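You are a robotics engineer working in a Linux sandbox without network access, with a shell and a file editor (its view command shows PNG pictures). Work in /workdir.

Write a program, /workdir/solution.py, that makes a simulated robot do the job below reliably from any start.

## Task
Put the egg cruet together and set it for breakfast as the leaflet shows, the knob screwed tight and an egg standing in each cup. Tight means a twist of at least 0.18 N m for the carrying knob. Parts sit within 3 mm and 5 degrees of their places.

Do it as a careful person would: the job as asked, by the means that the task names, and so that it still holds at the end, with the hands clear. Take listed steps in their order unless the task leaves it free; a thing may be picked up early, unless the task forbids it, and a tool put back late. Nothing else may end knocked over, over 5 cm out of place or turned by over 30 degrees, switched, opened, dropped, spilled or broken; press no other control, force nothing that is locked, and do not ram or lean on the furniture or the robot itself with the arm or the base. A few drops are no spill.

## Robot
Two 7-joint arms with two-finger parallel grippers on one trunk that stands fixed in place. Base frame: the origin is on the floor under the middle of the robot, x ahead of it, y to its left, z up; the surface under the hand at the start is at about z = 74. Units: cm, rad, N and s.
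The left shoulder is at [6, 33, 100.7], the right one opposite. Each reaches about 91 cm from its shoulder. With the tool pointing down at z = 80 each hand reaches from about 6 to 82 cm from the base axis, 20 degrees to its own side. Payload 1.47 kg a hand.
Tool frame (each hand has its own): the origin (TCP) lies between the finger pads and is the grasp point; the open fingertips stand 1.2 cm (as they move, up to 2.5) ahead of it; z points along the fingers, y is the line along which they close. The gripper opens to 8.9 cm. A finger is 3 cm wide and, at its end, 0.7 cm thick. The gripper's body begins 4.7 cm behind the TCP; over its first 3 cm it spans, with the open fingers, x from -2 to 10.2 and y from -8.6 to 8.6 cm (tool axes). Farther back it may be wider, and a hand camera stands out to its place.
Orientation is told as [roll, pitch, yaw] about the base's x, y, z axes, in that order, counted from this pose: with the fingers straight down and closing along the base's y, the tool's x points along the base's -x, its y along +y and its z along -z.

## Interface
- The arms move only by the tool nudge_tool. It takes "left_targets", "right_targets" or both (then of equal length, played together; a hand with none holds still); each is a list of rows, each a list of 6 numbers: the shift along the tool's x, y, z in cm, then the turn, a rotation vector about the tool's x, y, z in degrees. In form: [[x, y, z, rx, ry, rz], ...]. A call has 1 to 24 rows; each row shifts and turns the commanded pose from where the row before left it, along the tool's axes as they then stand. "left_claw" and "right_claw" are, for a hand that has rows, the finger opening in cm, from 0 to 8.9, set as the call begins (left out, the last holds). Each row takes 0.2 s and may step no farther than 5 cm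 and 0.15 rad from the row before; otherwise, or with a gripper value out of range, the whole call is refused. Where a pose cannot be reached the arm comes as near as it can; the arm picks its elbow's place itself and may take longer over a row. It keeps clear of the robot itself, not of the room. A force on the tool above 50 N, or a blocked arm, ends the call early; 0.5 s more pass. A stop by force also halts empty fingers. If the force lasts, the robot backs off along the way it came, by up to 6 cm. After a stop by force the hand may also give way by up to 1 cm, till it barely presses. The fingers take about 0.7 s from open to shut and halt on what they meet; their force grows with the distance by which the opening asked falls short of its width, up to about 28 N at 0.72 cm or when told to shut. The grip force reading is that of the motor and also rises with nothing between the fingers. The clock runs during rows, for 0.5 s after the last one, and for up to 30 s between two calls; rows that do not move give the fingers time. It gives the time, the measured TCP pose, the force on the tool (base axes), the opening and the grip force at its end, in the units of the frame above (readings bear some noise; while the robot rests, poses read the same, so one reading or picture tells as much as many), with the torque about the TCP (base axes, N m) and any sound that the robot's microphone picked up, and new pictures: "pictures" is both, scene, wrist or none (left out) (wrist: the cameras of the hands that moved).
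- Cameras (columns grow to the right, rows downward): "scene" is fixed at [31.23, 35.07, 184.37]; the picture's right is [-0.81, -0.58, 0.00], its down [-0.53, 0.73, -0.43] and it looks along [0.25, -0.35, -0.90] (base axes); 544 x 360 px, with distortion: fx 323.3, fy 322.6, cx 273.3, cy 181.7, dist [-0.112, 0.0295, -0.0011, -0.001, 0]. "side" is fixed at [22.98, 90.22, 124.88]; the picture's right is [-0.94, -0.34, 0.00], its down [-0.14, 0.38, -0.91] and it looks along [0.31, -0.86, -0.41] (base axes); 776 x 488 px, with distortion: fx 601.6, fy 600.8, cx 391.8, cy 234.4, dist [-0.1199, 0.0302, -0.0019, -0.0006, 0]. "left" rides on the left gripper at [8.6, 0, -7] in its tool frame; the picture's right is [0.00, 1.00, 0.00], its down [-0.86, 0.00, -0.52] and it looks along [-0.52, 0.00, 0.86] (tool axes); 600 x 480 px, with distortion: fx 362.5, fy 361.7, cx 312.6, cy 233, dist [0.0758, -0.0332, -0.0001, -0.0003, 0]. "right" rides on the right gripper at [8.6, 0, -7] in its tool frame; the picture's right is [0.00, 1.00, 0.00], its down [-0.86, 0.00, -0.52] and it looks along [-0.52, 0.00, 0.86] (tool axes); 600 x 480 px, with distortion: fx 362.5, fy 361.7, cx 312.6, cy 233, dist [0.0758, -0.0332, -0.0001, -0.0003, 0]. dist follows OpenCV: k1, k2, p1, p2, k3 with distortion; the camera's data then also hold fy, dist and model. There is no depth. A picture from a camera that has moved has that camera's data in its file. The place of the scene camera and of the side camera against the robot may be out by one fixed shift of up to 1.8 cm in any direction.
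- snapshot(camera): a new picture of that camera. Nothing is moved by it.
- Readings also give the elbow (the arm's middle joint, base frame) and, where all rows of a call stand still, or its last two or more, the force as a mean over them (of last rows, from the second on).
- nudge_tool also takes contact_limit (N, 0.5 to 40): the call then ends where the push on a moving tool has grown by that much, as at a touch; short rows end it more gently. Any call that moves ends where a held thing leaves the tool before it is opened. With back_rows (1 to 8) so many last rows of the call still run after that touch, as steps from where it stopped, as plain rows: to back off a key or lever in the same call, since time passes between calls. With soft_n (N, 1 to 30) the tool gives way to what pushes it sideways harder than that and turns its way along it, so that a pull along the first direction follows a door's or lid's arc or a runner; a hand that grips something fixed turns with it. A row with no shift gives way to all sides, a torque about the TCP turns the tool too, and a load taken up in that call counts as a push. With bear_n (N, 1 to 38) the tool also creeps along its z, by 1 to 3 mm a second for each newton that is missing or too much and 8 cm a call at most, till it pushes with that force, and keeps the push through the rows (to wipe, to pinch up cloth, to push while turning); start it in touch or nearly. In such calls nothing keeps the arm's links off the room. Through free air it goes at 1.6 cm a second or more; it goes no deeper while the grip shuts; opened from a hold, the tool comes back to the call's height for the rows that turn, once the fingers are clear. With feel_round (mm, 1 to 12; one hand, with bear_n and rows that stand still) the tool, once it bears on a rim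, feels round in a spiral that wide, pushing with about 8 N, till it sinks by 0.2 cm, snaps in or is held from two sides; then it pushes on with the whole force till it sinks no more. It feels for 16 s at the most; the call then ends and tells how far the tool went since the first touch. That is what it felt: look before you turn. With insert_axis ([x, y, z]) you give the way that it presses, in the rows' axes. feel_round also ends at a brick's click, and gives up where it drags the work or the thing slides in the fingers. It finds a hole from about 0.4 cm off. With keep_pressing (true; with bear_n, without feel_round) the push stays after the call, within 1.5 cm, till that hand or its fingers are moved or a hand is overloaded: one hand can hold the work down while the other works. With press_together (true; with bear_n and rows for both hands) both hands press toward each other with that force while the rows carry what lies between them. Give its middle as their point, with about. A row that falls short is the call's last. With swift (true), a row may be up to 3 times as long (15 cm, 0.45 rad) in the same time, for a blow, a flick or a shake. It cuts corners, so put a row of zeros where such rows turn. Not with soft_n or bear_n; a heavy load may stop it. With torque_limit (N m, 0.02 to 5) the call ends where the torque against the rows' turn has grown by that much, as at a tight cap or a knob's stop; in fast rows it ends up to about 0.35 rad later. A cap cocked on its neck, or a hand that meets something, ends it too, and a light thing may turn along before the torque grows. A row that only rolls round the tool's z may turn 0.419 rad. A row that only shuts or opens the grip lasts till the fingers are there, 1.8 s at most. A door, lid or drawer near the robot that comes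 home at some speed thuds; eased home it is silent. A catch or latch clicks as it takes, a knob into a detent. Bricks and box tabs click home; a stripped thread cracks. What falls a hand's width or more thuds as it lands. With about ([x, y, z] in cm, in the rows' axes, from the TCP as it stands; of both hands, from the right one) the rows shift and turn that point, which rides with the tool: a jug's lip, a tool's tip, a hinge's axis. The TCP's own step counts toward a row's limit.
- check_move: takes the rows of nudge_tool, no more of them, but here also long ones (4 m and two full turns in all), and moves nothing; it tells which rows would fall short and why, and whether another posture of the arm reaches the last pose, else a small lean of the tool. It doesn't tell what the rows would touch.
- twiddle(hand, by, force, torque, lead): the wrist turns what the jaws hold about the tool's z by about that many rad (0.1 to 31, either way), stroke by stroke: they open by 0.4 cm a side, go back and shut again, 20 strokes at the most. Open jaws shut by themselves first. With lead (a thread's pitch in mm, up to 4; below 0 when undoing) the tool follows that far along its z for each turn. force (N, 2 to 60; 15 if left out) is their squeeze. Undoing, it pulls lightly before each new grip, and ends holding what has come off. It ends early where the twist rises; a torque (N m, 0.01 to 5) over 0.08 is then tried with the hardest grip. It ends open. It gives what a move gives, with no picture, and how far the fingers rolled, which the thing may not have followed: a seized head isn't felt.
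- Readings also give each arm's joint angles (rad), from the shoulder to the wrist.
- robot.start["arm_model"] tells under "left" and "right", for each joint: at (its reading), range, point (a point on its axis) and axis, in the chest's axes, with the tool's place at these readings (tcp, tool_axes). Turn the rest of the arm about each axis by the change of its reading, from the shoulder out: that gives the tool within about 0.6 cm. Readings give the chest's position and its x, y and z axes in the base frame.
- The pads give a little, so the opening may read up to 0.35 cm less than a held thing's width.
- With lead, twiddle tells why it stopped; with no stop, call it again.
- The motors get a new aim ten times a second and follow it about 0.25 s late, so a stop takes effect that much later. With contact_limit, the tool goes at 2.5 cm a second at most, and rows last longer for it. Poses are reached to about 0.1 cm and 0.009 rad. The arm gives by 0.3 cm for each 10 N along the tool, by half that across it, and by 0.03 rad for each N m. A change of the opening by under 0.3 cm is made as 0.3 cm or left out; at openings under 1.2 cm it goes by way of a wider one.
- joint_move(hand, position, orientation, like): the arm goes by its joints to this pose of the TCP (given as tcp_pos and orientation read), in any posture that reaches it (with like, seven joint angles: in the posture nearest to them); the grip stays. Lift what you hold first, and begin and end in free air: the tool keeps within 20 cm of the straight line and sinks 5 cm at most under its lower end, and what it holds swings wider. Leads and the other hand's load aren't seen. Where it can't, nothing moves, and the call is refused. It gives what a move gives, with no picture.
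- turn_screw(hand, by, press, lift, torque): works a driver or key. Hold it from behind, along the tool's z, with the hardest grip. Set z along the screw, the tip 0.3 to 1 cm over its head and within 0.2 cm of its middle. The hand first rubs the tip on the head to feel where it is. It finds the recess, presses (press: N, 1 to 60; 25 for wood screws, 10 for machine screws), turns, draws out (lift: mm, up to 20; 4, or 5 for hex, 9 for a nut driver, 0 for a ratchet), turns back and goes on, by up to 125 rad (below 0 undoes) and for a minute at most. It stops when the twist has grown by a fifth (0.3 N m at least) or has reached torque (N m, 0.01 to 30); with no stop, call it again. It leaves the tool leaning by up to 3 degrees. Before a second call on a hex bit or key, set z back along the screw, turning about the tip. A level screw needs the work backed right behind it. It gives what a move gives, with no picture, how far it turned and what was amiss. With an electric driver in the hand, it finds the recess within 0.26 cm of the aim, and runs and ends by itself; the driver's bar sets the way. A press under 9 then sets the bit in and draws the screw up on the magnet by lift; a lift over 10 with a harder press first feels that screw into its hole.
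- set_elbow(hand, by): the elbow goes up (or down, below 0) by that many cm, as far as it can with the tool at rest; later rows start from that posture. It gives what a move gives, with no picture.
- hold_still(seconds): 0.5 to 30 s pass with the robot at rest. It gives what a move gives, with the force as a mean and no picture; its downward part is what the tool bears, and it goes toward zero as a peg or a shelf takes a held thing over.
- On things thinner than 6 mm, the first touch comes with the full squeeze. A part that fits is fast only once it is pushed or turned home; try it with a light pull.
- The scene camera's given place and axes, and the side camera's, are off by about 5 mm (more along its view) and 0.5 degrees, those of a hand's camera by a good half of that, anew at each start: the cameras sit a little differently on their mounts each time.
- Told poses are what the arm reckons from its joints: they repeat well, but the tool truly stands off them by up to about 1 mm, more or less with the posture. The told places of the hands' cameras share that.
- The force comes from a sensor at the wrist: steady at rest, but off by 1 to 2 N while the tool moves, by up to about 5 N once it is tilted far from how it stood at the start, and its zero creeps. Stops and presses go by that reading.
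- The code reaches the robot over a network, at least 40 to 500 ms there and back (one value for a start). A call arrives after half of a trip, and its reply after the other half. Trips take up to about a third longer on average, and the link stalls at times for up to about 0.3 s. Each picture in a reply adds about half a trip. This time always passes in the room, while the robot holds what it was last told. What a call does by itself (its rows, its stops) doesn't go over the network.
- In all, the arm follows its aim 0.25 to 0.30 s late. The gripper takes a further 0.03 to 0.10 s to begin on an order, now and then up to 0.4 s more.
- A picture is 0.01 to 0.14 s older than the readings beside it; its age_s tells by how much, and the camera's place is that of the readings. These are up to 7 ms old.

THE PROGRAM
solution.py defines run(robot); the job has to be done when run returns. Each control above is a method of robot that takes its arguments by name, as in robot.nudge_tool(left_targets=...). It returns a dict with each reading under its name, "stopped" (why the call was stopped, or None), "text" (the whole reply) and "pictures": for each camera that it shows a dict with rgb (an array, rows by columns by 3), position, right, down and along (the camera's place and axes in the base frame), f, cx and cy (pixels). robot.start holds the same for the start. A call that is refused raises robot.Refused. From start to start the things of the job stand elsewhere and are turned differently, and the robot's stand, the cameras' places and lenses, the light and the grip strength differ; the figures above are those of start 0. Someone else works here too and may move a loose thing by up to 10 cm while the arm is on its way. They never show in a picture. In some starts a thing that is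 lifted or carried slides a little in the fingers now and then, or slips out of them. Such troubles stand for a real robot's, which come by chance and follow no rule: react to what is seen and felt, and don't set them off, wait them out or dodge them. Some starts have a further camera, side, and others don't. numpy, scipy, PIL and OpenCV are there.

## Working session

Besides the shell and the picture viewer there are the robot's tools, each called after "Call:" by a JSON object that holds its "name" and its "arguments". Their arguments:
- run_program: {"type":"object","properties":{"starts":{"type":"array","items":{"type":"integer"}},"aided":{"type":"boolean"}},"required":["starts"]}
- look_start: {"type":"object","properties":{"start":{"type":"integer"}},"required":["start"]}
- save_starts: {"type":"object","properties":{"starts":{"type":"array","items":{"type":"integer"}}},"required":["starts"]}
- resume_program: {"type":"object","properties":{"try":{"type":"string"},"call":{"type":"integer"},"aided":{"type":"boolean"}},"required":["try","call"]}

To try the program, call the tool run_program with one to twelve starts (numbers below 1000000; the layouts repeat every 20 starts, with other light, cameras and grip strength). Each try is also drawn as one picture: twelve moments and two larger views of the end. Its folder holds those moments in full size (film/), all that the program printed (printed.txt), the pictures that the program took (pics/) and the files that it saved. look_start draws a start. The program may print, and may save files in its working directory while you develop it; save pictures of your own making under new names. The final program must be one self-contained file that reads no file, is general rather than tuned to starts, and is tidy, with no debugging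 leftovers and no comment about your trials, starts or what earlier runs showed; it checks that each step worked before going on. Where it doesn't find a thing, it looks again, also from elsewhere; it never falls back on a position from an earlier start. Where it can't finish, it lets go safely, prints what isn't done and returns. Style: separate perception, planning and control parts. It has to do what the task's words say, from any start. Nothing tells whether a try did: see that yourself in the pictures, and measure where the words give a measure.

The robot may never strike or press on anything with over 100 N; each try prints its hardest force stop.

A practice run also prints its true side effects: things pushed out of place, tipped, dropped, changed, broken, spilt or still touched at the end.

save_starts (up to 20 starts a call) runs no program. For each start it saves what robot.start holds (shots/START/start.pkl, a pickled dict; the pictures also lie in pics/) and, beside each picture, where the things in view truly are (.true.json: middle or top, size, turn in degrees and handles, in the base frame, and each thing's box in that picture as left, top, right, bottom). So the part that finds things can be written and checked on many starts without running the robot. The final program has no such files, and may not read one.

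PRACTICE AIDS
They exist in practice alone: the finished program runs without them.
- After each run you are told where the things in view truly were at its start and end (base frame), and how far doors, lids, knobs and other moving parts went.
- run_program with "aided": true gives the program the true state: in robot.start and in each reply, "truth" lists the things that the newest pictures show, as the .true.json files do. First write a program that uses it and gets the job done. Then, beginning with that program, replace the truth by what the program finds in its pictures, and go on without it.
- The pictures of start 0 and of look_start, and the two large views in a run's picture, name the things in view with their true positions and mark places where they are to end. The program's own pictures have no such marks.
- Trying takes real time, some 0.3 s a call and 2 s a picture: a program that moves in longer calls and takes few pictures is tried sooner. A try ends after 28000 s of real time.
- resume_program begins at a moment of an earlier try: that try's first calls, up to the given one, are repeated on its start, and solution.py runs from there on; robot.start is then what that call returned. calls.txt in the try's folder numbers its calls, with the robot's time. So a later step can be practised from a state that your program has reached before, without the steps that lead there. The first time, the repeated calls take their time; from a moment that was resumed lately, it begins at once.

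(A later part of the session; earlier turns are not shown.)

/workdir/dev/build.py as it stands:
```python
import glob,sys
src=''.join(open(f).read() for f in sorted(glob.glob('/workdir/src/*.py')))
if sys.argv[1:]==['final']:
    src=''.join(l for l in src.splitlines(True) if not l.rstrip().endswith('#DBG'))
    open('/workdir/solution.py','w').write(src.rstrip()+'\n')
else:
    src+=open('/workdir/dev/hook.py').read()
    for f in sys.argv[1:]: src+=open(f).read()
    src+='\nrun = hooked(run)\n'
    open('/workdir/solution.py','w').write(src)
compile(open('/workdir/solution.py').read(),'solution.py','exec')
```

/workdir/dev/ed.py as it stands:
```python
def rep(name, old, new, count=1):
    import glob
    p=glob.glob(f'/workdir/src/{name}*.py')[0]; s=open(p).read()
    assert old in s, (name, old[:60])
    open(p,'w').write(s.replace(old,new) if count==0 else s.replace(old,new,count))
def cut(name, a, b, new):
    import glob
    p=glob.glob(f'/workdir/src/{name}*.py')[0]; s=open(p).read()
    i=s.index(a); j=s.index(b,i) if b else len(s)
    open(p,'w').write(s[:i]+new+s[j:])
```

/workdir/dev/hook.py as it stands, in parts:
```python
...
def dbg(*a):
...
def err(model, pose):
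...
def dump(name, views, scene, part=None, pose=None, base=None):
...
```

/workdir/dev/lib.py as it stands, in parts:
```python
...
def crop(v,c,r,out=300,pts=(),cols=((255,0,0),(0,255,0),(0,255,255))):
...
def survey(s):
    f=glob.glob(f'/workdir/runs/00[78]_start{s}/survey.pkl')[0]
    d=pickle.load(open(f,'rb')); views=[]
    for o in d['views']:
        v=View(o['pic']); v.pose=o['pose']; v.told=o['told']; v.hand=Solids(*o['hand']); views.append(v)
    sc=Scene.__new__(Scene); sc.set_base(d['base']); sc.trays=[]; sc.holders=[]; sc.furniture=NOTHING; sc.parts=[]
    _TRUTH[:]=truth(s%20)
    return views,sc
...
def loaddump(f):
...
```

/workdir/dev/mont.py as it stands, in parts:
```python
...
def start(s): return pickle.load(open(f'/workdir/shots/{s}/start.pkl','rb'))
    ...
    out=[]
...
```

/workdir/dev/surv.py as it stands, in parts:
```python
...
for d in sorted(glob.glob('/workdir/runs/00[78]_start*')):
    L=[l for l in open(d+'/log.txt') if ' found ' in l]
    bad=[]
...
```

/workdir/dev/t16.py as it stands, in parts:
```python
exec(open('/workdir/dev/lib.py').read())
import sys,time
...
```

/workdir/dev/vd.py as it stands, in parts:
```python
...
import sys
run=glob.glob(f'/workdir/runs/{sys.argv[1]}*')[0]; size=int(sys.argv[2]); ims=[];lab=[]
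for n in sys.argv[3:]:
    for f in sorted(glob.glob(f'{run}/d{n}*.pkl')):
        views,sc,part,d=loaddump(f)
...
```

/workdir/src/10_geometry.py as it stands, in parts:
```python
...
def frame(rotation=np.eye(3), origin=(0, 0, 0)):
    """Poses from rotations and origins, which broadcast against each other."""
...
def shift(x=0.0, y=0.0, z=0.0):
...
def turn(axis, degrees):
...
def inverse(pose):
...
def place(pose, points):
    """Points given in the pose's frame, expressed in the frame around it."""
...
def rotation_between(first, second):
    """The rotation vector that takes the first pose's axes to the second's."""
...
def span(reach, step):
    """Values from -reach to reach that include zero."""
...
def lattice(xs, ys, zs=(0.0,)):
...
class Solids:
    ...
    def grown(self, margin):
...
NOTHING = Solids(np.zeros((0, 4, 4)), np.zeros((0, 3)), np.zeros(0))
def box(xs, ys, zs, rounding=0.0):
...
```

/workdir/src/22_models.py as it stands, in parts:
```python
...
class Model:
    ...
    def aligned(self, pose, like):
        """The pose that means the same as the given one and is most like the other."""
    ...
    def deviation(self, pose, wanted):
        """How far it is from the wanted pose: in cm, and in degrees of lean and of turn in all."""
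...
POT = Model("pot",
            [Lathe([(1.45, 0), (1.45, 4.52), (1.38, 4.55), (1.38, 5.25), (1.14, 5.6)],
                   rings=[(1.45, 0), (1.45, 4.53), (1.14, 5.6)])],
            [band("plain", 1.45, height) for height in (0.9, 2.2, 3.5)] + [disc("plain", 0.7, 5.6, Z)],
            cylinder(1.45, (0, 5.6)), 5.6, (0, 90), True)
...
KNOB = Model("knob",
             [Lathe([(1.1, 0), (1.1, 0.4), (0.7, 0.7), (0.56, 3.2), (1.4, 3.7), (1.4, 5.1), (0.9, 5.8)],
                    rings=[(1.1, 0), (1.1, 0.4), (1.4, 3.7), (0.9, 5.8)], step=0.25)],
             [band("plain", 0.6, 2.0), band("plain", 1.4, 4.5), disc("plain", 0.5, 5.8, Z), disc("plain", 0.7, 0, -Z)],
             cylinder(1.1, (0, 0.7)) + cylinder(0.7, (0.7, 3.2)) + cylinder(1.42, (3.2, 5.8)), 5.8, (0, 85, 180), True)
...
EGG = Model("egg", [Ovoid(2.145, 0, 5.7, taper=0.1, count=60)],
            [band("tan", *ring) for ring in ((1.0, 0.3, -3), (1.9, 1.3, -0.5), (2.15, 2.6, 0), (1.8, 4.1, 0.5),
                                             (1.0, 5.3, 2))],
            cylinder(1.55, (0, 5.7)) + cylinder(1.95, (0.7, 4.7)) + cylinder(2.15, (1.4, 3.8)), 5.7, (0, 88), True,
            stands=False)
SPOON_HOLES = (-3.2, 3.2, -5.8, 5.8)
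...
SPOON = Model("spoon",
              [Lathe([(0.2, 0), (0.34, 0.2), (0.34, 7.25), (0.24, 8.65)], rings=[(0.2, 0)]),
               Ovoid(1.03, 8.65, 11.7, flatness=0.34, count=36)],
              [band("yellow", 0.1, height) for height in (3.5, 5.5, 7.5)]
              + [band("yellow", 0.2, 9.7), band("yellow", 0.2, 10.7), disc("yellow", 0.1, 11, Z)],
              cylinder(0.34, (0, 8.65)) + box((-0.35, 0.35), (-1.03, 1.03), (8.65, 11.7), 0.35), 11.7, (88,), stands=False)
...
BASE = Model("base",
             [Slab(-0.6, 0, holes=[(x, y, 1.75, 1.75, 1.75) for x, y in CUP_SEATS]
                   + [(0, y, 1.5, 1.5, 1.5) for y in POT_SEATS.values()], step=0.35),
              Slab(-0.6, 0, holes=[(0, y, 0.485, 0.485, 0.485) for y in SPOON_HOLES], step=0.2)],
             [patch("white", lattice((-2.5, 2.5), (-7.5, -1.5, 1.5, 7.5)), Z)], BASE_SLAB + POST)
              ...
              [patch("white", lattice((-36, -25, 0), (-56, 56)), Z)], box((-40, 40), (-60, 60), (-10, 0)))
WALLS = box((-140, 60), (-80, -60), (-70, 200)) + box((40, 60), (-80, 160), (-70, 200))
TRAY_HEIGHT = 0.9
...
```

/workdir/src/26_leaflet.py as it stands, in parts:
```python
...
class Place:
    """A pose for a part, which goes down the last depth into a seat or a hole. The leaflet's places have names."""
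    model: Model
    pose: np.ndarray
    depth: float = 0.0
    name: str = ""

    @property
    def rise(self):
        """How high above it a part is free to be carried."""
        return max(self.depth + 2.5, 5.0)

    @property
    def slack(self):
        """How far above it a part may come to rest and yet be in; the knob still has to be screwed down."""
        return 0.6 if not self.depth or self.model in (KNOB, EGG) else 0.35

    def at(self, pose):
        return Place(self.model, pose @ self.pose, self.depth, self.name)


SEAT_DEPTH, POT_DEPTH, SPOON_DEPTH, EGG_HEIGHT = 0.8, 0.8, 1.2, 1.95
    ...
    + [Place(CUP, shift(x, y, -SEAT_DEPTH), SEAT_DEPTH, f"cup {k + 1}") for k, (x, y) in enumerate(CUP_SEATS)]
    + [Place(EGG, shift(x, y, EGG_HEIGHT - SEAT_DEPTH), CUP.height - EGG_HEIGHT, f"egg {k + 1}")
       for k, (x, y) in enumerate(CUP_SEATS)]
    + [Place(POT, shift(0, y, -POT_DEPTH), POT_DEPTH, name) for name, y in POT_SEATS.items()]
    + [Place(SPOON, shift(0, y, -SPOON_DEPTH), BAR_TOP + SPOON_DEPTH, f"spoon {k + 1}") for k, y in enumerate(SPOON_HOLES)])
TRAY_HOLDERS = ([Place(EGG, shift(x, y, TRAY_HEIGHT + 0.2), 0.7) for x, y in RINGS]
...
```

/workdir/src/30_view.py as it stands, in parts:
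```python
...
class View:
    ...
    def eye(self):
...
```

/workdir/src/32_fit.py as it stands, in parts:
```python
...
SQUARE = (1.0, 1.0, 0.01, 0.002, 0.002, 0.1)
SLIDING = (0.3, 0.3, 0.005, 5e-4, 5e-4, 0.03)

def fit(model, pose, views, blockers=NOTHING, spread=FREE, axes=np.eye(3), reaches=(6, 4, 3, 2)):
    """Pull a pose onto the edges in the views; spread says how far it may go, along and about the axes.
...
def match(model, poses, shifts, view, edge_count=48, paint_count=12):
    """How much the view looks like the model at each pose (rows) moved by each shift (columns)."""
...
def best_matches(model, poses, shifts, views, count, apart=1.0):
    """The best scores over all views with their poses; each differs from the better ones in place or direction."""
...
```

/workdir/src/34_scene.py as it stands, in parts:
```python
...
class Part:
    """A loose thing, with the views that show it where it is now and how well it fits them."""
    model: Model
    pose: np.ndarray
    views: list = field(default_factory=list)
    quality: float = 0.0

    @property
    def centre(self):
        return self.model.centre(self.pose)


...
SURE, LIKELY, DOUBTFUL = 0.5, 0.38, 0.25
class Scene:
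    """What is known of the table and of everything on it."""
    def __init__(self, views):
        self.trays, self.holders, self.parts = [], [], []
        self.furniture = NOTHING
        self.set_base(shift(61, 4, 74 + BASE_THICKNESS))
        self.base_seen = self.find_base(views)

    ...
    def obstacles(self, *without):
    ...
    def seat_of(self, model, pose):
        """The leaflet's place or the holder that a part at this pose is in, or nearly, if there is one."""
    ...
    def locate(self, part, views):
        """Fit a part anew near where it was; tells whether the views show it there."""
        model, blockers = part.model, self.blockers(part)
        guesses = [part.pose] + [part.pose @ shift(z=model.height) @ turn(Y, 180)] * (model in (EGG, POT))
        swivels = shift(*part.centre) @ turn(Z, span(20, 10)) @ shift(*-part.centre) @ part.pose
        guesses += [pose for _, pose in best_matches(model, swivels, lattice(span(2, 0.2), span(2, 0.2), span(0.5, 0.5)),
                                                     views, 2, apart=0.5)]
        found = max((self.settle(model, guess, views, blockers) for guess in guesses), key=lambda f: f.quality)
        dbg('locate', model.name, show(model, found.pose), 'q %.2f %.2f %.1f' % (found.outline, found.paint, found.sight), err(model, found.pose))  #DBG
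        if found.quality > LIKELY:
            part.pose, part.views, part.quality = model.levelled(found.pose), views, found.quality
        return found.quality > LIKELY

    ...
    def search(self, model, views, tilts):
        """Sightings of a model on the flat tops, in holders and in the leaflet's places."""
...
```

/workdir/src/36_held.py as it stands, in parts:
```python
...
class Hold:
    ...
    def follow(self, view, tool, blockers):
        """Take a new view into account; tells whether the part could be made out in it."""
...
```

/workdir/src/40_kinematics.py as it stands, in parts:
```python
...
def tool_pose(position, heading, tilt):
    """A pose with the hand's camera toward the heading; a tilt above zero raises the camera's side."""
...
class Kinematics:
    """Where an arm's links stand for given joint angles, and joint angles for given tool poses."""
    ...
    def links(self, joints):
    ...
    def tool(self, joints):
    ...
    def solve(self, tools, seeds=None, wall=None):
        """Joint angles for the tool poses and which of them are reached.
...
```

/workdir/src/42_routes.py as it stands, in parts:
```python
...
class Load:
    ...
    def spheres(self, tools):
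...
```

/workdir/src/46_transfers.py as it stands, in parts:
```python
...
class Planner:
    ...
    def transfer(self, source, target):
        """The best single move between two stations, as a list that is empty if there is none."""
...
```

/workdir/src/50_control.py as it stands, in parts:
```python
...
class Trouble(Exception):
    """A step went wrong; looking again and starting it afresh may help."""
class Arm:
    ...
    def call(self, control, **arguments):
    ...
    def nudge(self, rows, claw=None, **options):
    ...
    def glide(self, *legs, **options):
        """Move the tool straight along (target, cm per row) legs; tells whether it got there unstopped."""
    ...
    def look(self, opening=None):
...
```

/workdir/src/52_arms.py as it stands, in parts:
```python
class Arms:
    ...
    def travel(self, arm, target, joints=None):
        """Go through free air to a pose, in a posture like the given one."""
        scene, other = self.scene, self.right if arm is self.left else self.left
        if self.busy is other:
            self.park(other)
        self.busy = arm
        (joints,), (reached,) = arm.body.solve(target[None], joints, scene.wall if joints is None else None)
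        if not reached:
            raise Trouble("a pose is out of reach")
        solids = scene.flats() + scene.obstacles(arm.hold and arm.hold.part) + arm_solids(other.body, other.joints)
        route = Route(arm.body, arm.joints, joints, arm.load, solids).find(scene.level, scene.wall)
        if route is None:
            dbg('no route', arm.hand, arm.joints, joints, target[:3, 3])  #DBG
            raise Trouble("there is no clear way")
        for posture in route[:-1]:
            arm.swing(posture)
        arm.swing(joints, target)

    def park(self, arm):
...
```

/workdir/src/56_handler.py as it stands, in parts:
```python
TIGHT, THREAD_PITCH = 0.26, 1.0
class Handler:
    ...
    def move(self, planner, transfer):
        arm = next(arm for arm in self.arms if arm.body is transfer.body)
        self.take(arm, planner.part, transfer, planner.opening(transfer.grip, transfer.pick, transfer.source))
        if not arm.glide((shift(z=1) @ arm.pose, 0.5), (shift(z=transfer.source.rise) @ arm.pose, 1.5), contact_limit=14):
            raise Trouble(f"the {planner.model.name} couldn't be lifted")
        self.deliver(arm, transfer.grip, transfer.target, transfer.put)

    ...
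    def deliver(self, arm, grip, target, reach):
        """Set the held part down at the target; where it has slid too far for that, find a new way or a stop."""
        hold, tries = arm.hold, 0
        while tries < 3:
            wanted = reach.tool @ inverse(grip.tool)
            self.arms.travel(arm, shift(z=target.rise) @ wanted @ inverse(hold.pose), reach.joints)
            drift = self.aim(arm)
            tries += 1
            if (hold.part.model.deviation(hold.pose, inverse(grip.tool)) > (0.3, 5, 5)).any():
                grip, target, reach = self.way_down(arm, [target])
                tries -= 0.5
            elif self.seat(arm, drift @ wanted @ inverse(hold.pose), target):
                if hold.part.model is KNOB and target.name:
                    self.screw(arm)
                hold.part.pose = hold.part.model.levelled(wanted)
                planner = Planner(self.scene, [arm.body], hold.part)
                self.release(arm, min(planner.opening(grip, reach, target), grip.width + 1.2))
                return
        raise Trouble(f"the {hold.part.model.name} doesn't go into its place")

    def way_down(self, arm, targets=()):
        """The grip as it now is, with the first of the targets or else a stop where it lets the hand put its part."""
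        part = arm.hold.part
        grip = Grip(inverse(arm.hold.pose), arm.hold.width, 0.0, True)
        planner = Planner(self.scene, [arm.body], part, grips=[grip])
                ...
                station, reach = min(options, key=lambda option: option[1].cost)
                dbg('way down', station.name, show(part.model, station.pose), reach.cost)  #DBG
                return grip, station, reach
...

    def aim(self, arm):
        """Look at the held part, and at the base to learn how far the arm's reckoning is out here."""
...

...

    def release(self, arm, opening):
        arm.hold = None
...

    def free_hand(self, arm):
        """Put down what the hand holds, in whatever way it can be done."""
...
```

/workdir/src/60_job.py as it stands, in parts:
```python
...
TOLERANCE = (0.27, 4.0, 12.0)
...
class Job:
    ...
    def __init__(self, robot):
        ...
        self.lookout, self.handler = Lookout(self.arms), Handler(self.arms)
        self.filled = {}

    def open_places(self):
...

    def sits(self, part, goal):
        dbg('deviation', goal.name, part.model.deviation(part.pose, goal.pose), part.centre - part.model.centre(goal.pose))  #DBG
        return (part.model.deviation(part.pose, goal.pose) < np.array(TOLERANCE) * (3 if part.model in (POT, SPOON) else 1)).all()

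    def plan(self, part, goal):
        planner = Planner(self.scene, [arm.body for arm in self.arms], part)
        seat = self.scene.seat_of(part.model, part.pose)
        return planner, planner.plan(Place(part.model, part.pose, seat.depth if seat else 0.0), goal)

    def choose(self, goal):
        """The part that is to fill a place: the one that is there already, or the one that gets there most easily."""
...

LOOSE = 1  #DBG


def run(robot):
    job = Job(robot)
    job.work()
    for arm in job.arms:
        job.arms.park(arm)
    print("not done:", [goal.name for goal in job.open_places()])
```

```bash
cd /workdir/dev; cat > t20.py <<'E'
exec(open('/workdir/dev/lib.py').read())
VERBOSE=False
run=glob.glob(f'/workdir/runs/{sys.argv[1]}*')[0]
for n in sys.argv[2:]:
  for f in sorted(glob.glob(f'{run}/d{n}*.pkl')):
    views,sc,part,d=loaddump(f); sc.parts.append(part)
    c=[fit(BASE,p,views,sc.obstacles(),SQUARE) for _,p in best_matches(BASE,sc.base@turn(Z,span(12,1)),lattice(span(1.5,.1),span(1.5,.1)),views,3,.3)]
    b=max(c,key=lambda f:f.quality)
    print(f.split('/')[-1],(b.pose-sc.base)[:2,3],np.degrees(rotation_between(sc.base,b.pose))[2].round(2),'q %.2f %.2f'%(b.outline,b.sight))
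E
python t20.py 015 102 238 276 290 295 309 328; cd ..; dev/lg 015 | tail -22 | cut -c1-200; tail -5 runs/015_start0/calls.txt
```

```text
d102_inspect.pkl [-0.021  0.027] -0.01 q 0.95 1.93
d238_inspect.pkl [0.033 0.018] 0.0 q 0.95 1.45
d276_aim.pkl [0.03 0.  ] 0.03 q 0.87 0.78
d290_inspect.pkl [-0.176 -0.068] -1.0 q 0.91 1.23
d295_held.pkl [-0.186 -0.056] -1.04 q 0.94 0.76
d309_inspect.pkl [0.206 0.087] 10.85 q 0.82 1.36
d328_aim.pkl [0.218 0.104] 11.06 q 0.95 0.09
 File "solution.py", line 1989, in run
 try: main(Spy(robot))
 ~~~~^^^^^^^^^^^^
 File "solution.py", line 1935, in run
 job.arms.park(arm)
 ~~~~~~~~~~~~~^^^^^
 File "solution.py", line 1588, in park
 self.travel(arm, tool_pose((34, arm.body.side * 33 + 3, self.scene.level + 28), 0, 0))
 ~~~~~~~~~~~^^^^^^^^^^^^^^^^^^^^^^^^^^^^^^^^^^^^^^^^^^^^^^^^^^^^^^^^^^^^^^^^^^^^^^^^^^^
 File "solution.py", line 1573, in travel
 self.park(other)
 ~~~~~~~~~^^^^^^^
 File "solution.py", line 1588, in park
 self.travel(arm, tool_pose((34, arm.body.side * 33 + 3, self.scene.level + 28), 0, 0))
 ~~~~~~~~~~~^^^^^^^^^^^^^^^^^^^^^^^^^^^^^^^^^^^^^^^^^^^^^^^^^^^^^^^^^^^^^^^^^^^^^^^^^^^
 File "solution.py", line 1584, in travel
 arm.swing(posture)
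 ~~~~~~~~~^^^^^^^^^
 File "solution.py", line 1537, in swing
 raise Trouble(f"the {self.hand} arm was stopped: {self.stopped}")
<run_path>.Trouble: the right arm was stopped: stopped : the arm was blocked (upper arm on something outside); the commanded pose is now the measured one
[664 1537 70] end
660 1528.8 s nudge_tool
661 1530.5 s nudge_tool
662 1532.5 s joint_move
663 1534.3 s joint_move
664 1537.0 s joint_move
```

View /workdir/runs/015_start0/film.png

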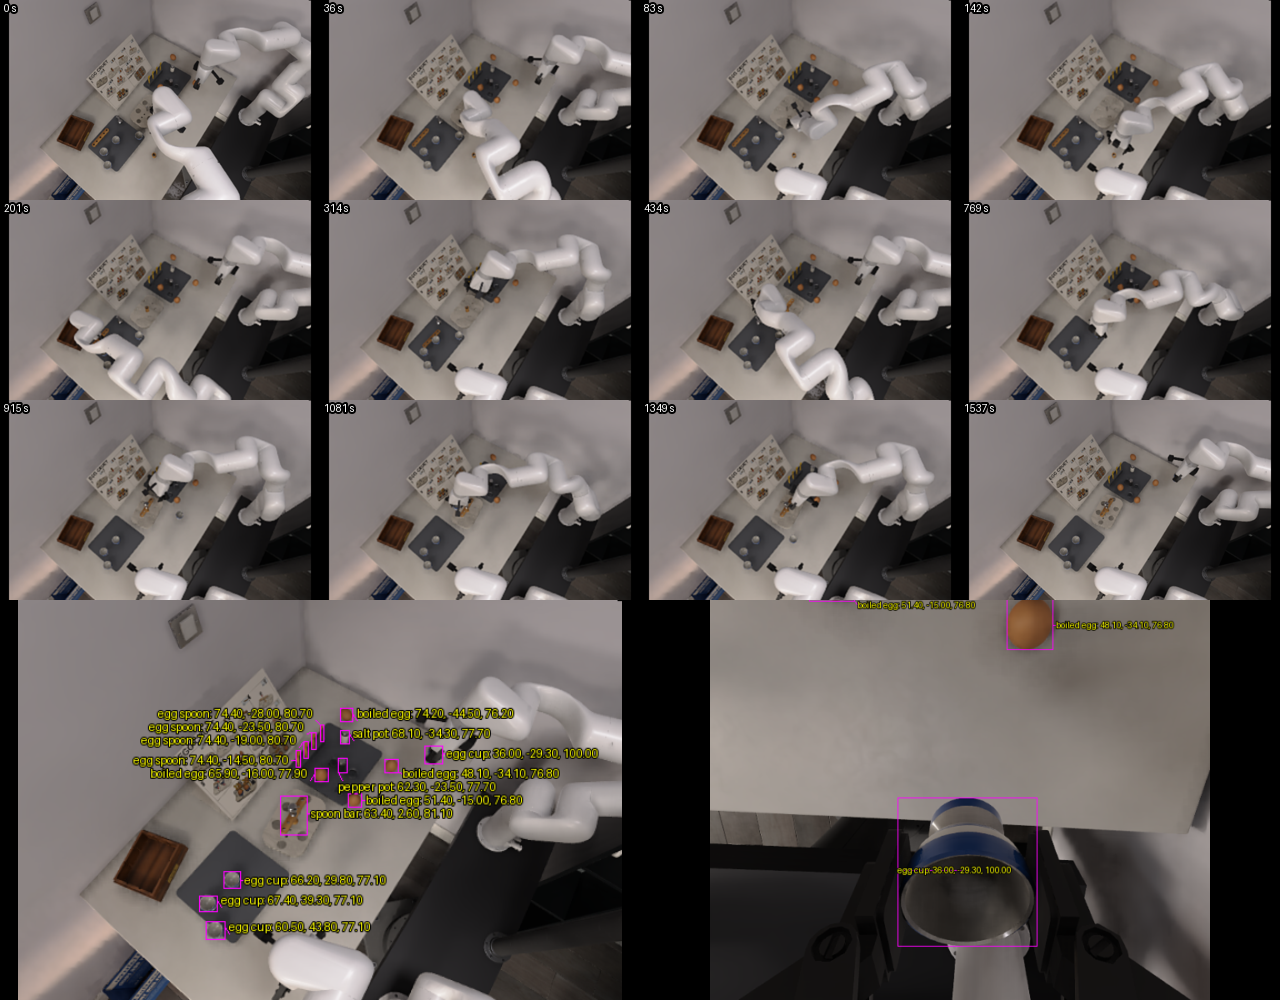

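```bash
cd /workdir; cat > solution.py <<'E'
def run(robot):
    s=robot.start
    print({k:v for k,v in s.items() if k.startswith('right')})
    import pickle; pickle.dump({k:v for k,v in s.items() if k!='text'},open('st.pkl','wb'))
E
cd dev; python - <<'E'
exec(open('/workdir/dev/lib.py').read())
st=start(0); b=Kinematics(st,'right')
j,ok=b.solve(tool_pose((34,-30,102),0,0)[None],wall=-57.7); print(j,ok); print(b.spheres(b.links(j))[0])
print(st['arm_model']['right']['range'])
E
```

```text
[[ 0.106 -0.689  0.     2.481 -0.     1.349  0.107]] [ True]
[[ -1.573 -33.799 109.942]
 [ -6.631 -34.34  116.117]
 [ -8.618 -34.554 124.835]
 [ -7.806 -40.804 126.637]
 [  0.591 -39.904 129.092]
 [  5.642 -34.033 131.406]
 [ 12.326 -32.312 129.868]
 [ 19.755 -37.552 128.332]
 [ 27.079 -36.769 126.673]
 [ 26.437 -30.803 126.671]
 [ 33.994 -29.993 128.22 ]]
[[-3.05433, 3.05433], [-2.02458, 2.05949], [-3.05433, 3.05433], [-0.05236, 3.15905], [-3.05433, 3.05433], [-1.65806, 3.10669], [-3.05433, 3.05433]]
```

Call:
{"name": "resume_program", "arguments": {"try": "015_start0", "call": 664}}

```text
start 0: the program ran to its end; ended at 1537 s after 0 calls; force stops 0; side effects: cruet cup3 is still touched; picture: runs/016_start0/film.png
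truly, at the start (base frame, cm): wooden column middle [42.5, 23.5, 76.4], turned 20.0 degrees; spoon bar middle [76.3, 34.1, 75.4], turned -91.0 degrees; egg cup middle [60.5, 43.8, 77.1], turned 67.0 degrees; boiled egg middle [51.4, -15.0, 76.8], turned 69.0 degrees; egg cup middle [66.2, 29.8, 77.1], turned 142.0 degrees; boiled egg middle [48.1, -34.1, 76.8], turned 81.0 degrees; egg cup middle [67.4, 39.3, 77.1], turned -91.0 degrees; boiled egg middle [65.9, -16.0, 77.9], turned -90.0 degrees; egg cup middle [56.7, 19.5, 77.1], turned 77.0 degrees; boiled egg middle [74.2, -44.5, 76.2], turned 63.0 degrees; egg spoon middle [74.4, -14.5, 80.7], turned -90.0 degrees; egg spoon middle [74.4, -19.0, 80.7], turned -90.0 degrees; egg spoon middle [74.4, -23.5, 80.7], turned -90.0 degrees; egg spoon middle [74.4, -28.0, 80.7], turned -90.0 degrees; salt pot middle [68.1, -34.3, 77.7], turned -20.0 degrees; pepper pot middle [62.3, -23.5, 77.7], turned 13.0 degrees
truly, at the end (base frame, cm): wooden column middle [63.4, 2.6, 78.1], turned -138.0 degrees; spoon bar middle [63.4, 2.6, 81.1], turned -83.0 degrees; egg cup middle [60.5, 43.8, 77.1], turned 67.0 degrees; boiled egg middle [51.4, -15.0, 76.8], turned 69.0 degrees; egg cup middle [66.2, 29.8, 77.1], turned 142.0 degrees; boiled egg middle [48.1, -34.1, 76.8], turned 81.0 degrees; egg cup middle [67.4, 39.3, 77.1], turned -91.0 degrees; boiled egg middle [65.9, -16.0, 77.9], turned -90.0 degrees; egg cup middle [36.0, -29.3, 100.0], turned 167.0 degrees; boiled egg middle [74.2, -44.5, 76.2], turned 63.0 degrees; egg spoon middle [74.4, -14.5, 80.7], turned -90.0 degrees; egg spoon middle [74.4, -19.0, 80.7], turned -90.0 degrees; egg spoon middle [74.4, -23.5, 80.7], turned -90.0 degrees; egg spoon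 middle [74.4, -28.0, 80.7], turned -90.0 degrees; salt pot middle [68.1, -34.3, 77.7], turned -20.0 degrees; pepper pot middle [62.3, -23.5, 77.7], turned 13.0 degrees
{'right_tcp_pos': [35.65, -29.34, 102.28], 'right_orientation': [-0.016, 0.187, -3.1], 'right_force': [0.6, -0.4, -0.4], 'right_ft_torque': [0.03, 0.08, 0.03], 'right_gripper_width': 4.68, 'right_grip_force': 24.8, 'right_joint angles': [0.108, -0.799, 0.01, 2.587, 0.01, 1.166, 0.07], 'right_elbow': [-11.18, -34.8, 124.89]}
```

View /workdir/runs/016_start0/film/11.png

```text
The path /workdir/runs/016_start0/film/11.png does not exist. Please provide a valid path.
```

```bash
cd /workdir; ls runs/016_start0 runs/016_start0/film runs/016_start0/pics | head -40; python - <<'E'
import sys; sys.path.insert(0,'dev')
from mont import *
import cv2, numpy as np
ims=[]
for s in (0,2,6,10):
    st=start(s)
    ims.append(np.asarray(st['pictures']['scene']['rgb']))
cv2.imwrite('tmp/a.png',cv2.cvtColor(np.clip(np.vstack([np.hstack(ims[:2]),np.hstack(ims[2:])])*1.5,0,255).astype(np.uint8),cv2.COLOR_RGB2BGR))
E
```

```text
runs/016_start0:
calls.txt
film
film.png
printed.txt
solution.py
st.pkl

runs/016_start0/film:
00_0s.png
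01_36s.png
02_83s.png
03_142s.png
04_201s.png
05_314s.png
06_434s.png
07_769s.png
08_915s.png
09_1081s.png
10_1349s.png
11_1537s.pngls: cannot access 'runs/016_start0/pics': No such file or directory
```

View /workdir/tmp/a.png

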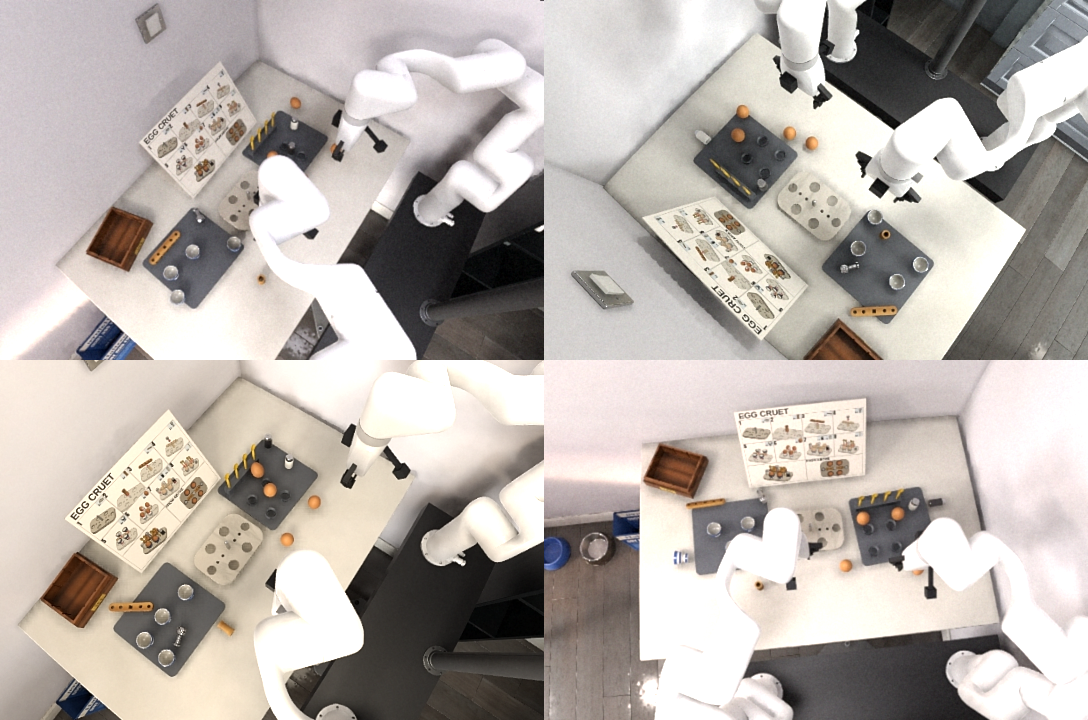

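```bash
cd /workdir/dev; python - <<'E'
from ed import *
rep('22','WALLS = box((-140, 60), (-80, -60), (-70, 200)) + box((40, 60), (-80, 160), (-70, 200))',
 'WALLS = box((-140, 60), (-80, -60), (-70, 200)) + box((40, 60), (-80, 160), (-70, 200)) \\\n    + box((-100, -77), (-80, 160), (-70, 200))')
rep('52','(34, arm.body.side * 33 + 3','(40, arm.body.side * 33 + 3')
# places
rep('26','''    """A pose for a part, which goes down the last depth into a seat or a hole. The leaflet's places have names."""''',
'''    """A pose for a part, which goes down the last depth into a seat or a hole.

    The leaflet's places have names; on names the place that one is in, if that isn't the base itself.
    """''')
rep('26','''    name: str = ""
''','''    name: str = ""
    on: str = ""
''')
rep('26','self.depth, self.name)','self.depth, self.name, self.on)')
rep('26','f"egg {k + 1}")','f"egg {k + 1}", f"cup {k + 1}")')
rep('26','''BAR_TOP + SPOON_DEPTH, f"spoon {k + 1}") for k, y in enumerate(SPOON_HOLES)])''','''BAR_TOP + SPOON_DEPTH, f"spoon {k + 1}", "spoon bar")
       for k, y in enumerate(SPOON_HOLES)])''')
rep('34','''        self.trays, self.holders, self.parts = [], [], []
''','''        self.trays, self.holders, self.parts, self.filled = [], [], [], {}
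''')
rep('34','''    @property
    def level(self):''','''    def track_base(self, views):
        """The base isn't fixed: where the views show it well, take it to be there, with all that is on it."""
        blockers = self.obstacles()
        guesses = best_matches(BASE, self.base @ turn(Z, span(12, 1)), lattice(span(1.2, 0.1), span(1.2, 0.1)), views, 2, 0.3)
        found = max((fit(BASE, pose, views, blockers, SQUARE) for pose in [self.base] + [pose for _, pose in guesses]),
                    key=lambda f: f.outline)
        dbg('base', (found.pose - self.base)[:2, 3], np.degrees(rotation_between(self.base, found.pose))[2], 'q %.2f %.2f' % (found.outline, found.sight))  #DBG
        if found.outline > 0.7 and found.sight > 0.35:
            yaw = np.degrees(rotation_between(self.base, found.pose)[2])
            pose = shift(*(found.pose - self.base)[:2, 3]) @ self.base @ turn(Z, yaw)
            for thing in self.places + list(self.filled.values()):
                thing.pose = pose @ inverse(self.base) @ thing.pose
            self.base = pose

    def drift(self, target, views, blockers=NOTHING):
        """The small shift of a place that the views tell from the thing that it is in."""
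        host = next((host for host in self.filled if host.name == target.on), Place(BASE, self.base))
        part = self.filled.get(host, host)
        found = fit(host.model, part.pose, views, self.obstacles(part) + blockers, NUDGED, reaches=(5, 3, 2))
        dbg('drift', host.model.name, host.model.centre(found.pose) - host.model.centre(host.pose), 'q %.2f %.2f' % (found.outline, found.sight))  #DBG
        pose = found.pose if found.outline > SURE and found.sight > 0.1 else part.pose
        return host.model.aligned(pose, host.pose) @ inverse(host.pose)

    @property
    def level(self):''')
rep('32','SLIDING = (','NUDGED = (0.15, 0.15, 0.005, 5e-4, 5e-4, 3e-3)\nSLIDING = (')
cut('56','    def aim(self, arm):','    def release(','''    def aim(self, arm, target):
        """Look at the held part and at its target; gives the shift that the target turns out to have."""
        scene, hold, view = self.scene, arm.hold, arm.look()
        shows = hold.follow(view, arm.pose, scene.obstacles(hold.part).grown(0.2))
        dbg('aim', err(hold.part.model, arm.pose @ hold.pose))  #DBG
        dump('aim', [view], scene, hold.part, arm.pose @ hold.pose)  #DBG
        if not shows:
            raise Trouble(f"the {hold.part.model.name} can't be made out in the hand")
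        hold.part.pose = arm.pose @ hold.pose
        return scene.drift(target, [view]) if target.name else np.eye(4)

    def seat(self, arm, tool, target):
        """Lower the held part until it bears; where it stops short, push, then feel for the hole.

        Tells whether it is down; if not, it is lifted again.
        """
        def height():
            return (arm.pose - tool)[2, 3]

        depth, down = target.depth, (-Z @ tool[:3, :3]).tolist()
        legs = [(depth + 0.5, 0.6), (depth - 0.3, 0.1), (0.4, 0.3), (-0.5, 0.1)] if 1 < depth < 2 or depth > 2.6 else [(depth + 0.5, 0.6), (-0.5, 0.1)]
        arm.glide((shift(z=depth + 1.2) @ tool, 1.0), contact_limit=6)
        for _ in range(3):
            before = height()
            arm.glide(*[(frame(tool[:3, :3], arm.pose[:3, 3] + (level - before) * Z), pace)
                        for level, pace in legs if level < before], contact_limit=4)
            dbg('lowered', (arm.pose - tool)[:3, 3], arm.force, arm.width)  #DBG
            touch = height()
            if touch > target.slack and depth:
                arm.nudge(np.zeros((4, 6)), bear_n=6, insert_axis=down)
                dbg('pushed', (arm.pose - tool)[:3, 3], arm.force)  #DBG
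            if height() > max(target.slack, touch - 0.3) and depth and target.model is not EGG:
                arm.nudge(np.zeros((2, 6)), bear_n=6, feel_round=3, insert_axis=down)
                dbg('felt', (arm.pose - tool)[:3, 3], arm.force)  #DBG
            if height() < target.slack:
                return True
            if height() > touch - 0.3:
                break
        arm.glide((shift(z=target.rise - height()) @ arm.pose, 1.0))
        return False

    def screw(self, arm):
        """Turn the knob until the twist tells that it is tight."""
        arm.hold = None
        for _ in range(6):
            arm.call("twiddle", hand=arm.hand, by=15, force=20, torque=TIGHT, lead=THREAD_PITCH)
            dbg('twiddled', arm.pose[:3, 3], arm.force, arm.torque, arm.width)  #DBG
            if arm.stopped:
                self.knob_tight = "torque" in arm.stopped
                break

''')
rep('56','drift = self.aim(arm)','drift = self.aim(arm, target)')
rep('56','''        if not arm.glide((shift(z=1) @ arm.pose, 0.5), (shift(z=transfer.source.rise) @ arm.pose, 1.5), contact_limit=14):
''','''        gripping = arm.pose
        if not arm.glide((shift(z=1) @ gripping, 0.3), (shift(z=transfer.source.rise) @ gripping, 1.5), contact_limit=7):
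            arm.glide((gripping, 0.3), contact_limit=12)
            self.release(arm, arm.width + 1.2)
''')
s=open('/workdir/src/60_job.py').read()
s=s.replace("        self.filled = {}\n","").replace("self.filled","self.scene.filled")
open('/workdir/src/60_job.py','w').write(s)
cut('60','    def sits(','    def plan(','''    def sits(self, part, goal):
        """Whether a part that has just been inspected is in its place."""
        if self.scene.seat_of(part.model, part.pose) is not goal:
            return False
        self.scene.track_base(part.views)
        wanted = self.scene.drift(goal, part.views) @ goal.pose
        dbg('deviation', goal.name, part.model.deviation(part.pose, wanted), part.centre - part.model.centre(wanted))  #DBG
        return (part.model.deviation(part.pose, wanted) < np.array(TOLERANCE) * (3 if part.model in (POT, SPOON, KNOB) else 1)).all()

''')
rep('60','Place(part.model, part.pose, seat.depth if seat else 0.0)','Place(part.model, part.pose, *(seat.depth, seat.name) if seat else ())')
rep('60','LOOSE = 1  #DBG\n\n\n','')
rep('60','''    for arm in job.arms:
        job.arms.park(arm)''','''    for arm in job.arms:
        if arm.hold:
            job.handler.free_hand(arm)
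    for arm in job.arms:
        job.arms.park(arm)''')
s=open('lib.py').read()
s=s.replace("sc=Scene.__new__(Scene); sc.set_base","sc=Scene.__new__(Scene); sc.filled={}; sc.set_base"); open('lib.py','w').write(s)
E
python build.py
```

```text
(no output)
```

Call:
{"name": "run_program", "arguments": {"starts": [0,2], "aided": true}}

```text
start 0: the program ran to its end; ended at 2010 s after 997 calls; force stops 0; side effects: none; picture: runs/017_start0/film.png
truly, at the start (base frame, cm): wooden column middle [42.5, 23.5, 76.4], turned 20.0 degrees; spoon bar middle [76.3, 34.1, 75.4], turned -91.0 degrees; egg cup middle [60.5, 43.8, 77.1], turned 67.0 degrees; boiled egg middle [51.4, -15.0, 76.8], turned 69.0 degrees; egg cup middle [66.2, 29.8, 77.1], turned 142.0 degrees; boiled egg middle [48.1, -34.1, 76.8], turned 81.0 degrees; egg cup middle [67.4, 39.3, 77.1], turned -91.0 degrees; boiled egg middle [65.9, -16.0, 77.9], turned -90.0 degrees; egg cup middle [56.7, 19.5, 77.1], turned 77.0 degrees; boiled egg middle [74.2, -44.5, 76.2], turned 63.0 degrees; egg spoon middle [74.4, -14.5, 80.7], turned -90.0 degrees; egg spoon middle [74.4, -19.0, 80.7], turned -90.0 degrees; egg spoon middle [74.4, -23.5, 80.7], turned -90.0 degrees; egg spoon middle [74.4, -28.0, 80.7], turned -90.0 degrees; salt pot middle [68.1, -34.3, 77.7], turned -20.0 degrees; pepper pot middle [62.3, -23.5, 77.7], turned 13.0 degrees
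truly, at the end (base frame, cm): wooden column middle [63.3, 2.5, 78.1], turned 29.0 degrees; spoon bar middle [63.4, 2.5, 81.1], turned 90.0 degrees; egg cup middle [58.7, -1.0, 77.1], turned -129.0 degrees; boiled egg middle [68.0, -1.0, 79.7], turned -153.0 degrees; egg cup middle [58.7, 6.1, 77.1], turned 121.0 degrees; boiled egg middle [58.7, -1.0, 79.7], turned 83.0 degrees; egg cup middle [68.1, 6.1, 77.1], turned -93.0 degrees; boiled egg middle [68.1, 6.1, 79.7], turned -85.0 degrees; egg cup middle [68.0, -1.0, 77.1], turned -42.0 degrees; boiled egg middle [58.8, 6.0, 79.7], turned 120.0 degrees; egg spoon middle [63.5, 8.4, 80.7], turned -90.0 degrees; egg spoon middle [63.4, -3.1, 80.7], turned -90.0 degrees; egg spoon middle [63.4, 5.9, 80.7], turned -90.0 degrees; egg spoon middle [63.3, -0.7, 80.7], turned -90.0 degrees; salt pot middle [63.4, 11.6, 77.7], turned 143.0 degrees; pepper pot middle [63.4, -6.5, 77.7], turned -110.0 degrees
not done: []

start 2: the program ran to its end; ended at 2169 s after 1030 calls; force stops 0; side effects: none; picture: runs/017_start2/film.png
truly, at the start (base frame, cm): wooden column middle [52.2, 20.8, 77.3], turned 111.0 degrees; spoon bar middle [72.4, 32.3, 75.4], turned 131.0 degrees; egg cup middle [52.8, 34.5, 77.1], turned -92.0 degrees; boiled egg middle [42.8, -16.3, 76.8], turned 109.0 degrees; egg cup middle [49.9, 14.9, 77.1], turned 74.0 degrees; boiled egg middle [44.7, -24.4, 76.8], turned 135.0 degrees; egg cup middle [61.3, 31.9, 77.1], turned -92.0 degrees; boiled egg middle [49.0, -41.8, 77.7], turned -99.0 degrees; egg cup middle [60.8, 16.8, 77.1], turned 1.0 degrees; boiled egg middle [56.4, -37.1, 77.7], turned 114.0 degrees; egg spoon middle [68.9, -20.5, 80.7], turned -90.0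 degrees; egg spoon middle [68.9, -25.0, 80.7], turned -90.0 degrees; egg spoon middle [68.9, -29.5, 80.7], turned -90.0 degrees; egg spoon middle [68.9, -34.0, 80.7], turned -90.0 degrees; salt pot middle [64.3, -47.4, 75.4], turned -179.0 degrees; pepper pot middle [64.1, -19.3, 77.7], turned -24.0 degrees
truly, at the end (base frame, cm): wooden column middle [58.4, -2.5, 78.1], turned 73.0 degrees; spoon bar middle [58.4, -2.5, 81.1], turned 90.0 degrees; egg cup middle [63.2, 1.1, 77.1], turned -74.0 degrees; boiled egg middle [63.2, -6.1, 79.7], turned 66.0 degrees; egg cup middle [63.2, -6.1, 77.1], turned 81.0 degrees; boiled egg middle [53.7, 1.2, 79.7], turned 127.0 degrees; egg cup middle [53.7, -6.0, 77.1], turned 88.0 degrees; boiled egg middle [53.7, -6.0, 79.7], turned -90.0 degrees; egg cup middle [53.7, 1.2, 77.1], turned 1.0 degrees; boiled egg middle [63.2, 1.1, 79.7], turned 132.0 degrees; egg spoon middle [58.6, -5.7, 80.7], turned -89.0 degrees; egg spoon middle [58.5, 0.8, 80.7], turned -90.0 degrees; egg spoon middle [58.3, -8.3, 80.7], turned -89.0 degrees; egg spoon middle [58.4, 3.3, 80.7], turned 92.0 degrees; salt pot middle [58.5, 6.6, 77.7], turned -116.0 degrees; pepper pot middle [58.5, -11.5, 77.7], turned -116.0 degrees
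not done: []
```

```bash
cd /workdir; cp -r src bak/src_c4b; cat > dev/sm.py <<'E'
"""compact summary of runs: sm.py RUN [starts...]"""
import sys,glob,re
for d in sorted(glob.glob(f'/workdir/runs/{sys.argv[1]}*')):
    s=d.split('start')[-1]
    if sys.argv[2:] and s not in sys.argv[2:]: continue
    out=[];cur=''
    for l in open(d+'/log.txt'):
        m=re.match(r'\[(\d+) (\d+) (\d+)\] (.*)',l)
        if not m: continue
        n,t=m[1],m[4]; nums=lambda x:[float(v) for v in re.findall(r'-?\d+\.\d*',x)]
        if t.startswith('plan'):
            name=t[5:t.index('[')].strip()
            if name!=cur: out.append('\n  %s@%s:'%(name,n)); cur=name
            first=re.search(r"'(.):.*?\((t\d+>\d+)\)(@t\d+)?",t); out.append('%s%s%s'%(first[1],first[2][1:],first[3] or '') if first else 'NOPLAN')
        elif t.startswith('lowered'): out.append('l%.2f'%nums(t)[2])
        elif t.startswith('pushed'): out.append('p%.2f'%nums(t)[2])
        elif t.startswith('felt'): out.append('f(%.2f,%.2f,%.2f)'%tuple(nums(t)[:3]))
        elif t.startswith('deviation'): v=nums(t[t.index('['):]); out.append('d(%.2f,%.1f%s)'%(v[0],v[1],',%.0f'%v[2] if v[2]-v[1]>2 else ''))
        elif t.startswith('follow') and 'SLID' in t: v=nums(t); out.append('SLID@%s(%.2f,%.0f)'%(n,max(map(abs,v[:6])),max(map(abs,v[6:9]))))
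        elif t.startswith('TROUBLE'): out.append('!!@%s %s;'%(n,t[8:70]))
        elif t.startswith(('gone','way down','tour','free_hand','no route','REFUSED','Traceback','width','end','shift','blocker','review')): out.append('<%s>'%re.sub(' +',' ',t)[:90] if not t.startswith('end') else 'END %s calls %ss cpu %s'%(n,m[2],m[3]))
        elif '>> twiddle' in t: out.append('tw%.1f'%nums(t)[0])
        elif t.startswith('   >>') and not re.search('touch|sank|None|left the tool',t): out.append('<<%s>>'%t[6:110])
    print('=== start',s,' '.join(out))
E
python dev/sm.py 017
```

```text
=== start 0 
  column@79: L0>0 l0.02 d(0.09,0.0) 
  spoon bar@109: L0>0 l-0.11 d(0.04,0.0) 
  knob@138: L54>30@t0 !!@148 the knob slipped out of the fingers; <gone [('knob', '[74.41 18.88 76.27] t84 h154')]> L8>75@t0 l-0.18 L1>0 l0.75 p0.75 f(-0.12,0.10,0.36) tw15.0 tw15.0 tw7.6 d(0.16,1.0) 
  cup 1@280: R15>15 l-0.02 d(0.08,0.1) 
  cup 2@315: L0>0 l-0.08 d(0.06,0.1) 
  cup 3@341: L15>15 l-0.04 d(0.06,0.0) 
  cup 4@369: L0>0 l0.61 p0.60 f(-0.13,0.03,-0.06) d(0.10,0.0) 
  egg 1@404: R16>15 l0.04 d(0.07,1.9) 
  egg 2@437: R15>15 l0.03 d(0.17,11.6) L12>0 SLID@470(0.34,4) <way down egg 2 [68.15 5.89 79.7 ] t0 h-148 0.26> SLID@472(0.24,4) l-0.11 d(0.13,2.9) <REFUSED joint_move it found no way there; nothing moved> <tour joint_move was refused: it found no way there; nothing moved> <no route left [0.85 0.75 0.06 1.49 0.89 0.5 0.17] [-0.09 -0.47 -0. 2.33 0. 1.28 -0.09] [ 4> <tour there is no clear way> <no route left [0.85 0.75 0.06 1.49 0.89 0.5 0.17] [-0.09 -0.47 -0. 2.33 0. 1.28 -0.09] [ 4> <tour there is no clear way> !!@490 the egg is not where it was; <gone []> 
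  egg 3@555: R0>0 SLID@564(0.40,2) <way down egg 3 [58.73 -1.26 79.69] t0 h-148 0.16> l0.07 d(0.06,1.0) 
  egg 4@585: R16>17@t88 l0.01 R65>30 SLID@622(0.30,0) <way down egg 4 [58.76 5.88 79.7 ] t0 h-148 0.93> l0.13 d(0.03,1.1) 
  salt pot@641: R0>0@t0 l-0.05 L0>0 l0.10 d(0.02,0.0) <REFUSED joint_move it found no way there; nothing moved> <tour joint_move was refused: it found no way there; nothing moved> 
  pepper pot@692: R0>0 l-0.10 d(0.12,0.0) 
  spoon 1@718: R1>0 <way down spoon 1 [63.53 -0.91 80.35] t0 h-148 2.18> l6.95 p6.95 f(-0.25,-0.38,1.03) l1.03 p0.36 l0.27 d(0.34,3.0) 
  spoon 2@758: R15>15 l0.34 d(0.37,3.2) 
  spoon 3@793: R15>15 l0.34 d(0.33,2.8) 
  spoon 4@823: R30>30 !!@825 the spoon is no longer where it was; <gone []> R30>30 !!@898 the spoon is no longer where it was; <gone []> R30>30 l0.30 d(0.36,0.6) END 997 calls 2010s cpu 141
=== start 2 
  column@83: L2>0 l0.04 d(0.06,0.1) 
  spoon bar@109: L0>0 l0.67 p-0.12 d(0.03,0.0) 
  knob@132: L8>75@t0 SLID@144(0.05,1) l-0.04 L1>0 l0.70 p0.70 f(-0.10,0.10,0.28) tw15.0 tw15.0 tw7.7 d(0.19,0.9) 
  cup 1@183: R0>0 <width 0.00> !!@190 the fingers didn't close on the cup as they should; <gone [('cup', '[49.93 14.71 77.08] t0 h-129')]> L0>0 l0.58 p0.58 f(0.11,0.01,-0.14) d(0.06,0.1) 
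  cup 2@288: L0>0 l0.50 p-0.08 d(0.12,0.1) 
  cup 3@316: L15>15 l-0.03 d(0.04,0.1) 
  cup 4@344: L0>0 l0.55 p0.54 f(-0.19,0.08,-0.11) d(0.01,0.1) <REFUSED joint_move it found no way there; nothing moved> <tour joint_move was refused: it found no way there; nothing moved> 
  egg 1@379: R1>0 l0.02 d(0.14,1.6) 
  egg 2@405: R1>0 l0.13 d(0.10,1.1) 
  egg 3@429: R0>0 l0.05 d(0.09,1.5) 
  egg 4@452: R1>0 l-0.00 d(0.15,2.0) 
  salt pot@479: R1>0@t90 SLID@492(0.23,1) <way down [ 41.99 -16.14 75.54] t90 h135 0.20> l-0.23 L44>45 SLID@516(0.25,2) l0.69 p0.08 d(0.02,0.1) <REFUSED joint_move it found no way there; nothing moved> <tour joint_move was refused: it found no way there; nothing moved> 
  pepper pot@542: R0>0 l0.62 p0.62 f(0.00,0.17,-0.15) d(0.01,0.1) 
  spoon 1@572: R2>0 l0.36 p0.35 d(0.41,1.3) 
  spoon 2@601: R1>0 l6.89 p5.97 l0.36 p0.34 d(0.36,1.5) 
  spoon 3@630: R1>0 l0.37 p0.35 f(-0.33,-0.11,0.33) d(0.34,5.2) 
  spoon 4@658: R1>0 <way down spoon 4 [58.48 3.18 80.41] t0 h126 0.35> l7.10 p6.44 l0.54 p0.54 f(0.09,-0.22,0.53) l7.08 p6.58 l0.52 p0.52 f(0.07,-0.31,0.52) l6.97 p7.02 f(-0.13,-0.52,0.48) l0.46 p0.46 f(0.13,-0.05,0.40) !!@698 the spoon doesn't go into its place; <way down [ 69.03 -33.93 80.68] t0 h47 0.03> l3.15 p3.14 f(-0.42,-0.23,0.15) <gone []> R1>0 l6.96 p5.82 l0.46 p0.46 f(0.09,-0.28,0.45) l7.07 p7.07 f(-0.10,-0.43,1.20) l1.08 p0.41 l0.41 p0.41 f(0.06,-0.02,0.39) l7.09 p7.08 f(-0.25,-0.38,1.19) l1.17 p0.40 l0.41 p0.41 f(-0.13,-0.41,0.39) !!@816 the spoon doesn't go into its place; <way down [ 69.03 -33.93 80.68] t0 h47 0.02> l3.25 p3.25 f(-0.37,-0.26,0.26) <gone []> R1>0 l0.43 p0.43 f(0.13,0.42,0.39) l0.46 p0.46 f(-0.02,0.40,0.41) l0.41 p0.41 f(0.05,0.40,0.38) !!@926 the spoon doesn't go into its place; <way down [ 69.03 -33.93 80.68] t0 h47 0.01> l3.11 p3.08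 f(-0.02,-0.38,0.11) <gone []> R1>0 l0.40 p0.40 f(0.02,0.02,0.35) d(0.42,1.6) END 1030 calls 2169s cpu 101
```

```bash
cd /workdir; python -c "
from PIL import Image
im=Image.open('runs/017_start2/film.png'); print(im.size); im.crop((0,600,1280,1000)).save('tmp/a.png')"
```

```text
(1280, 1000)
```

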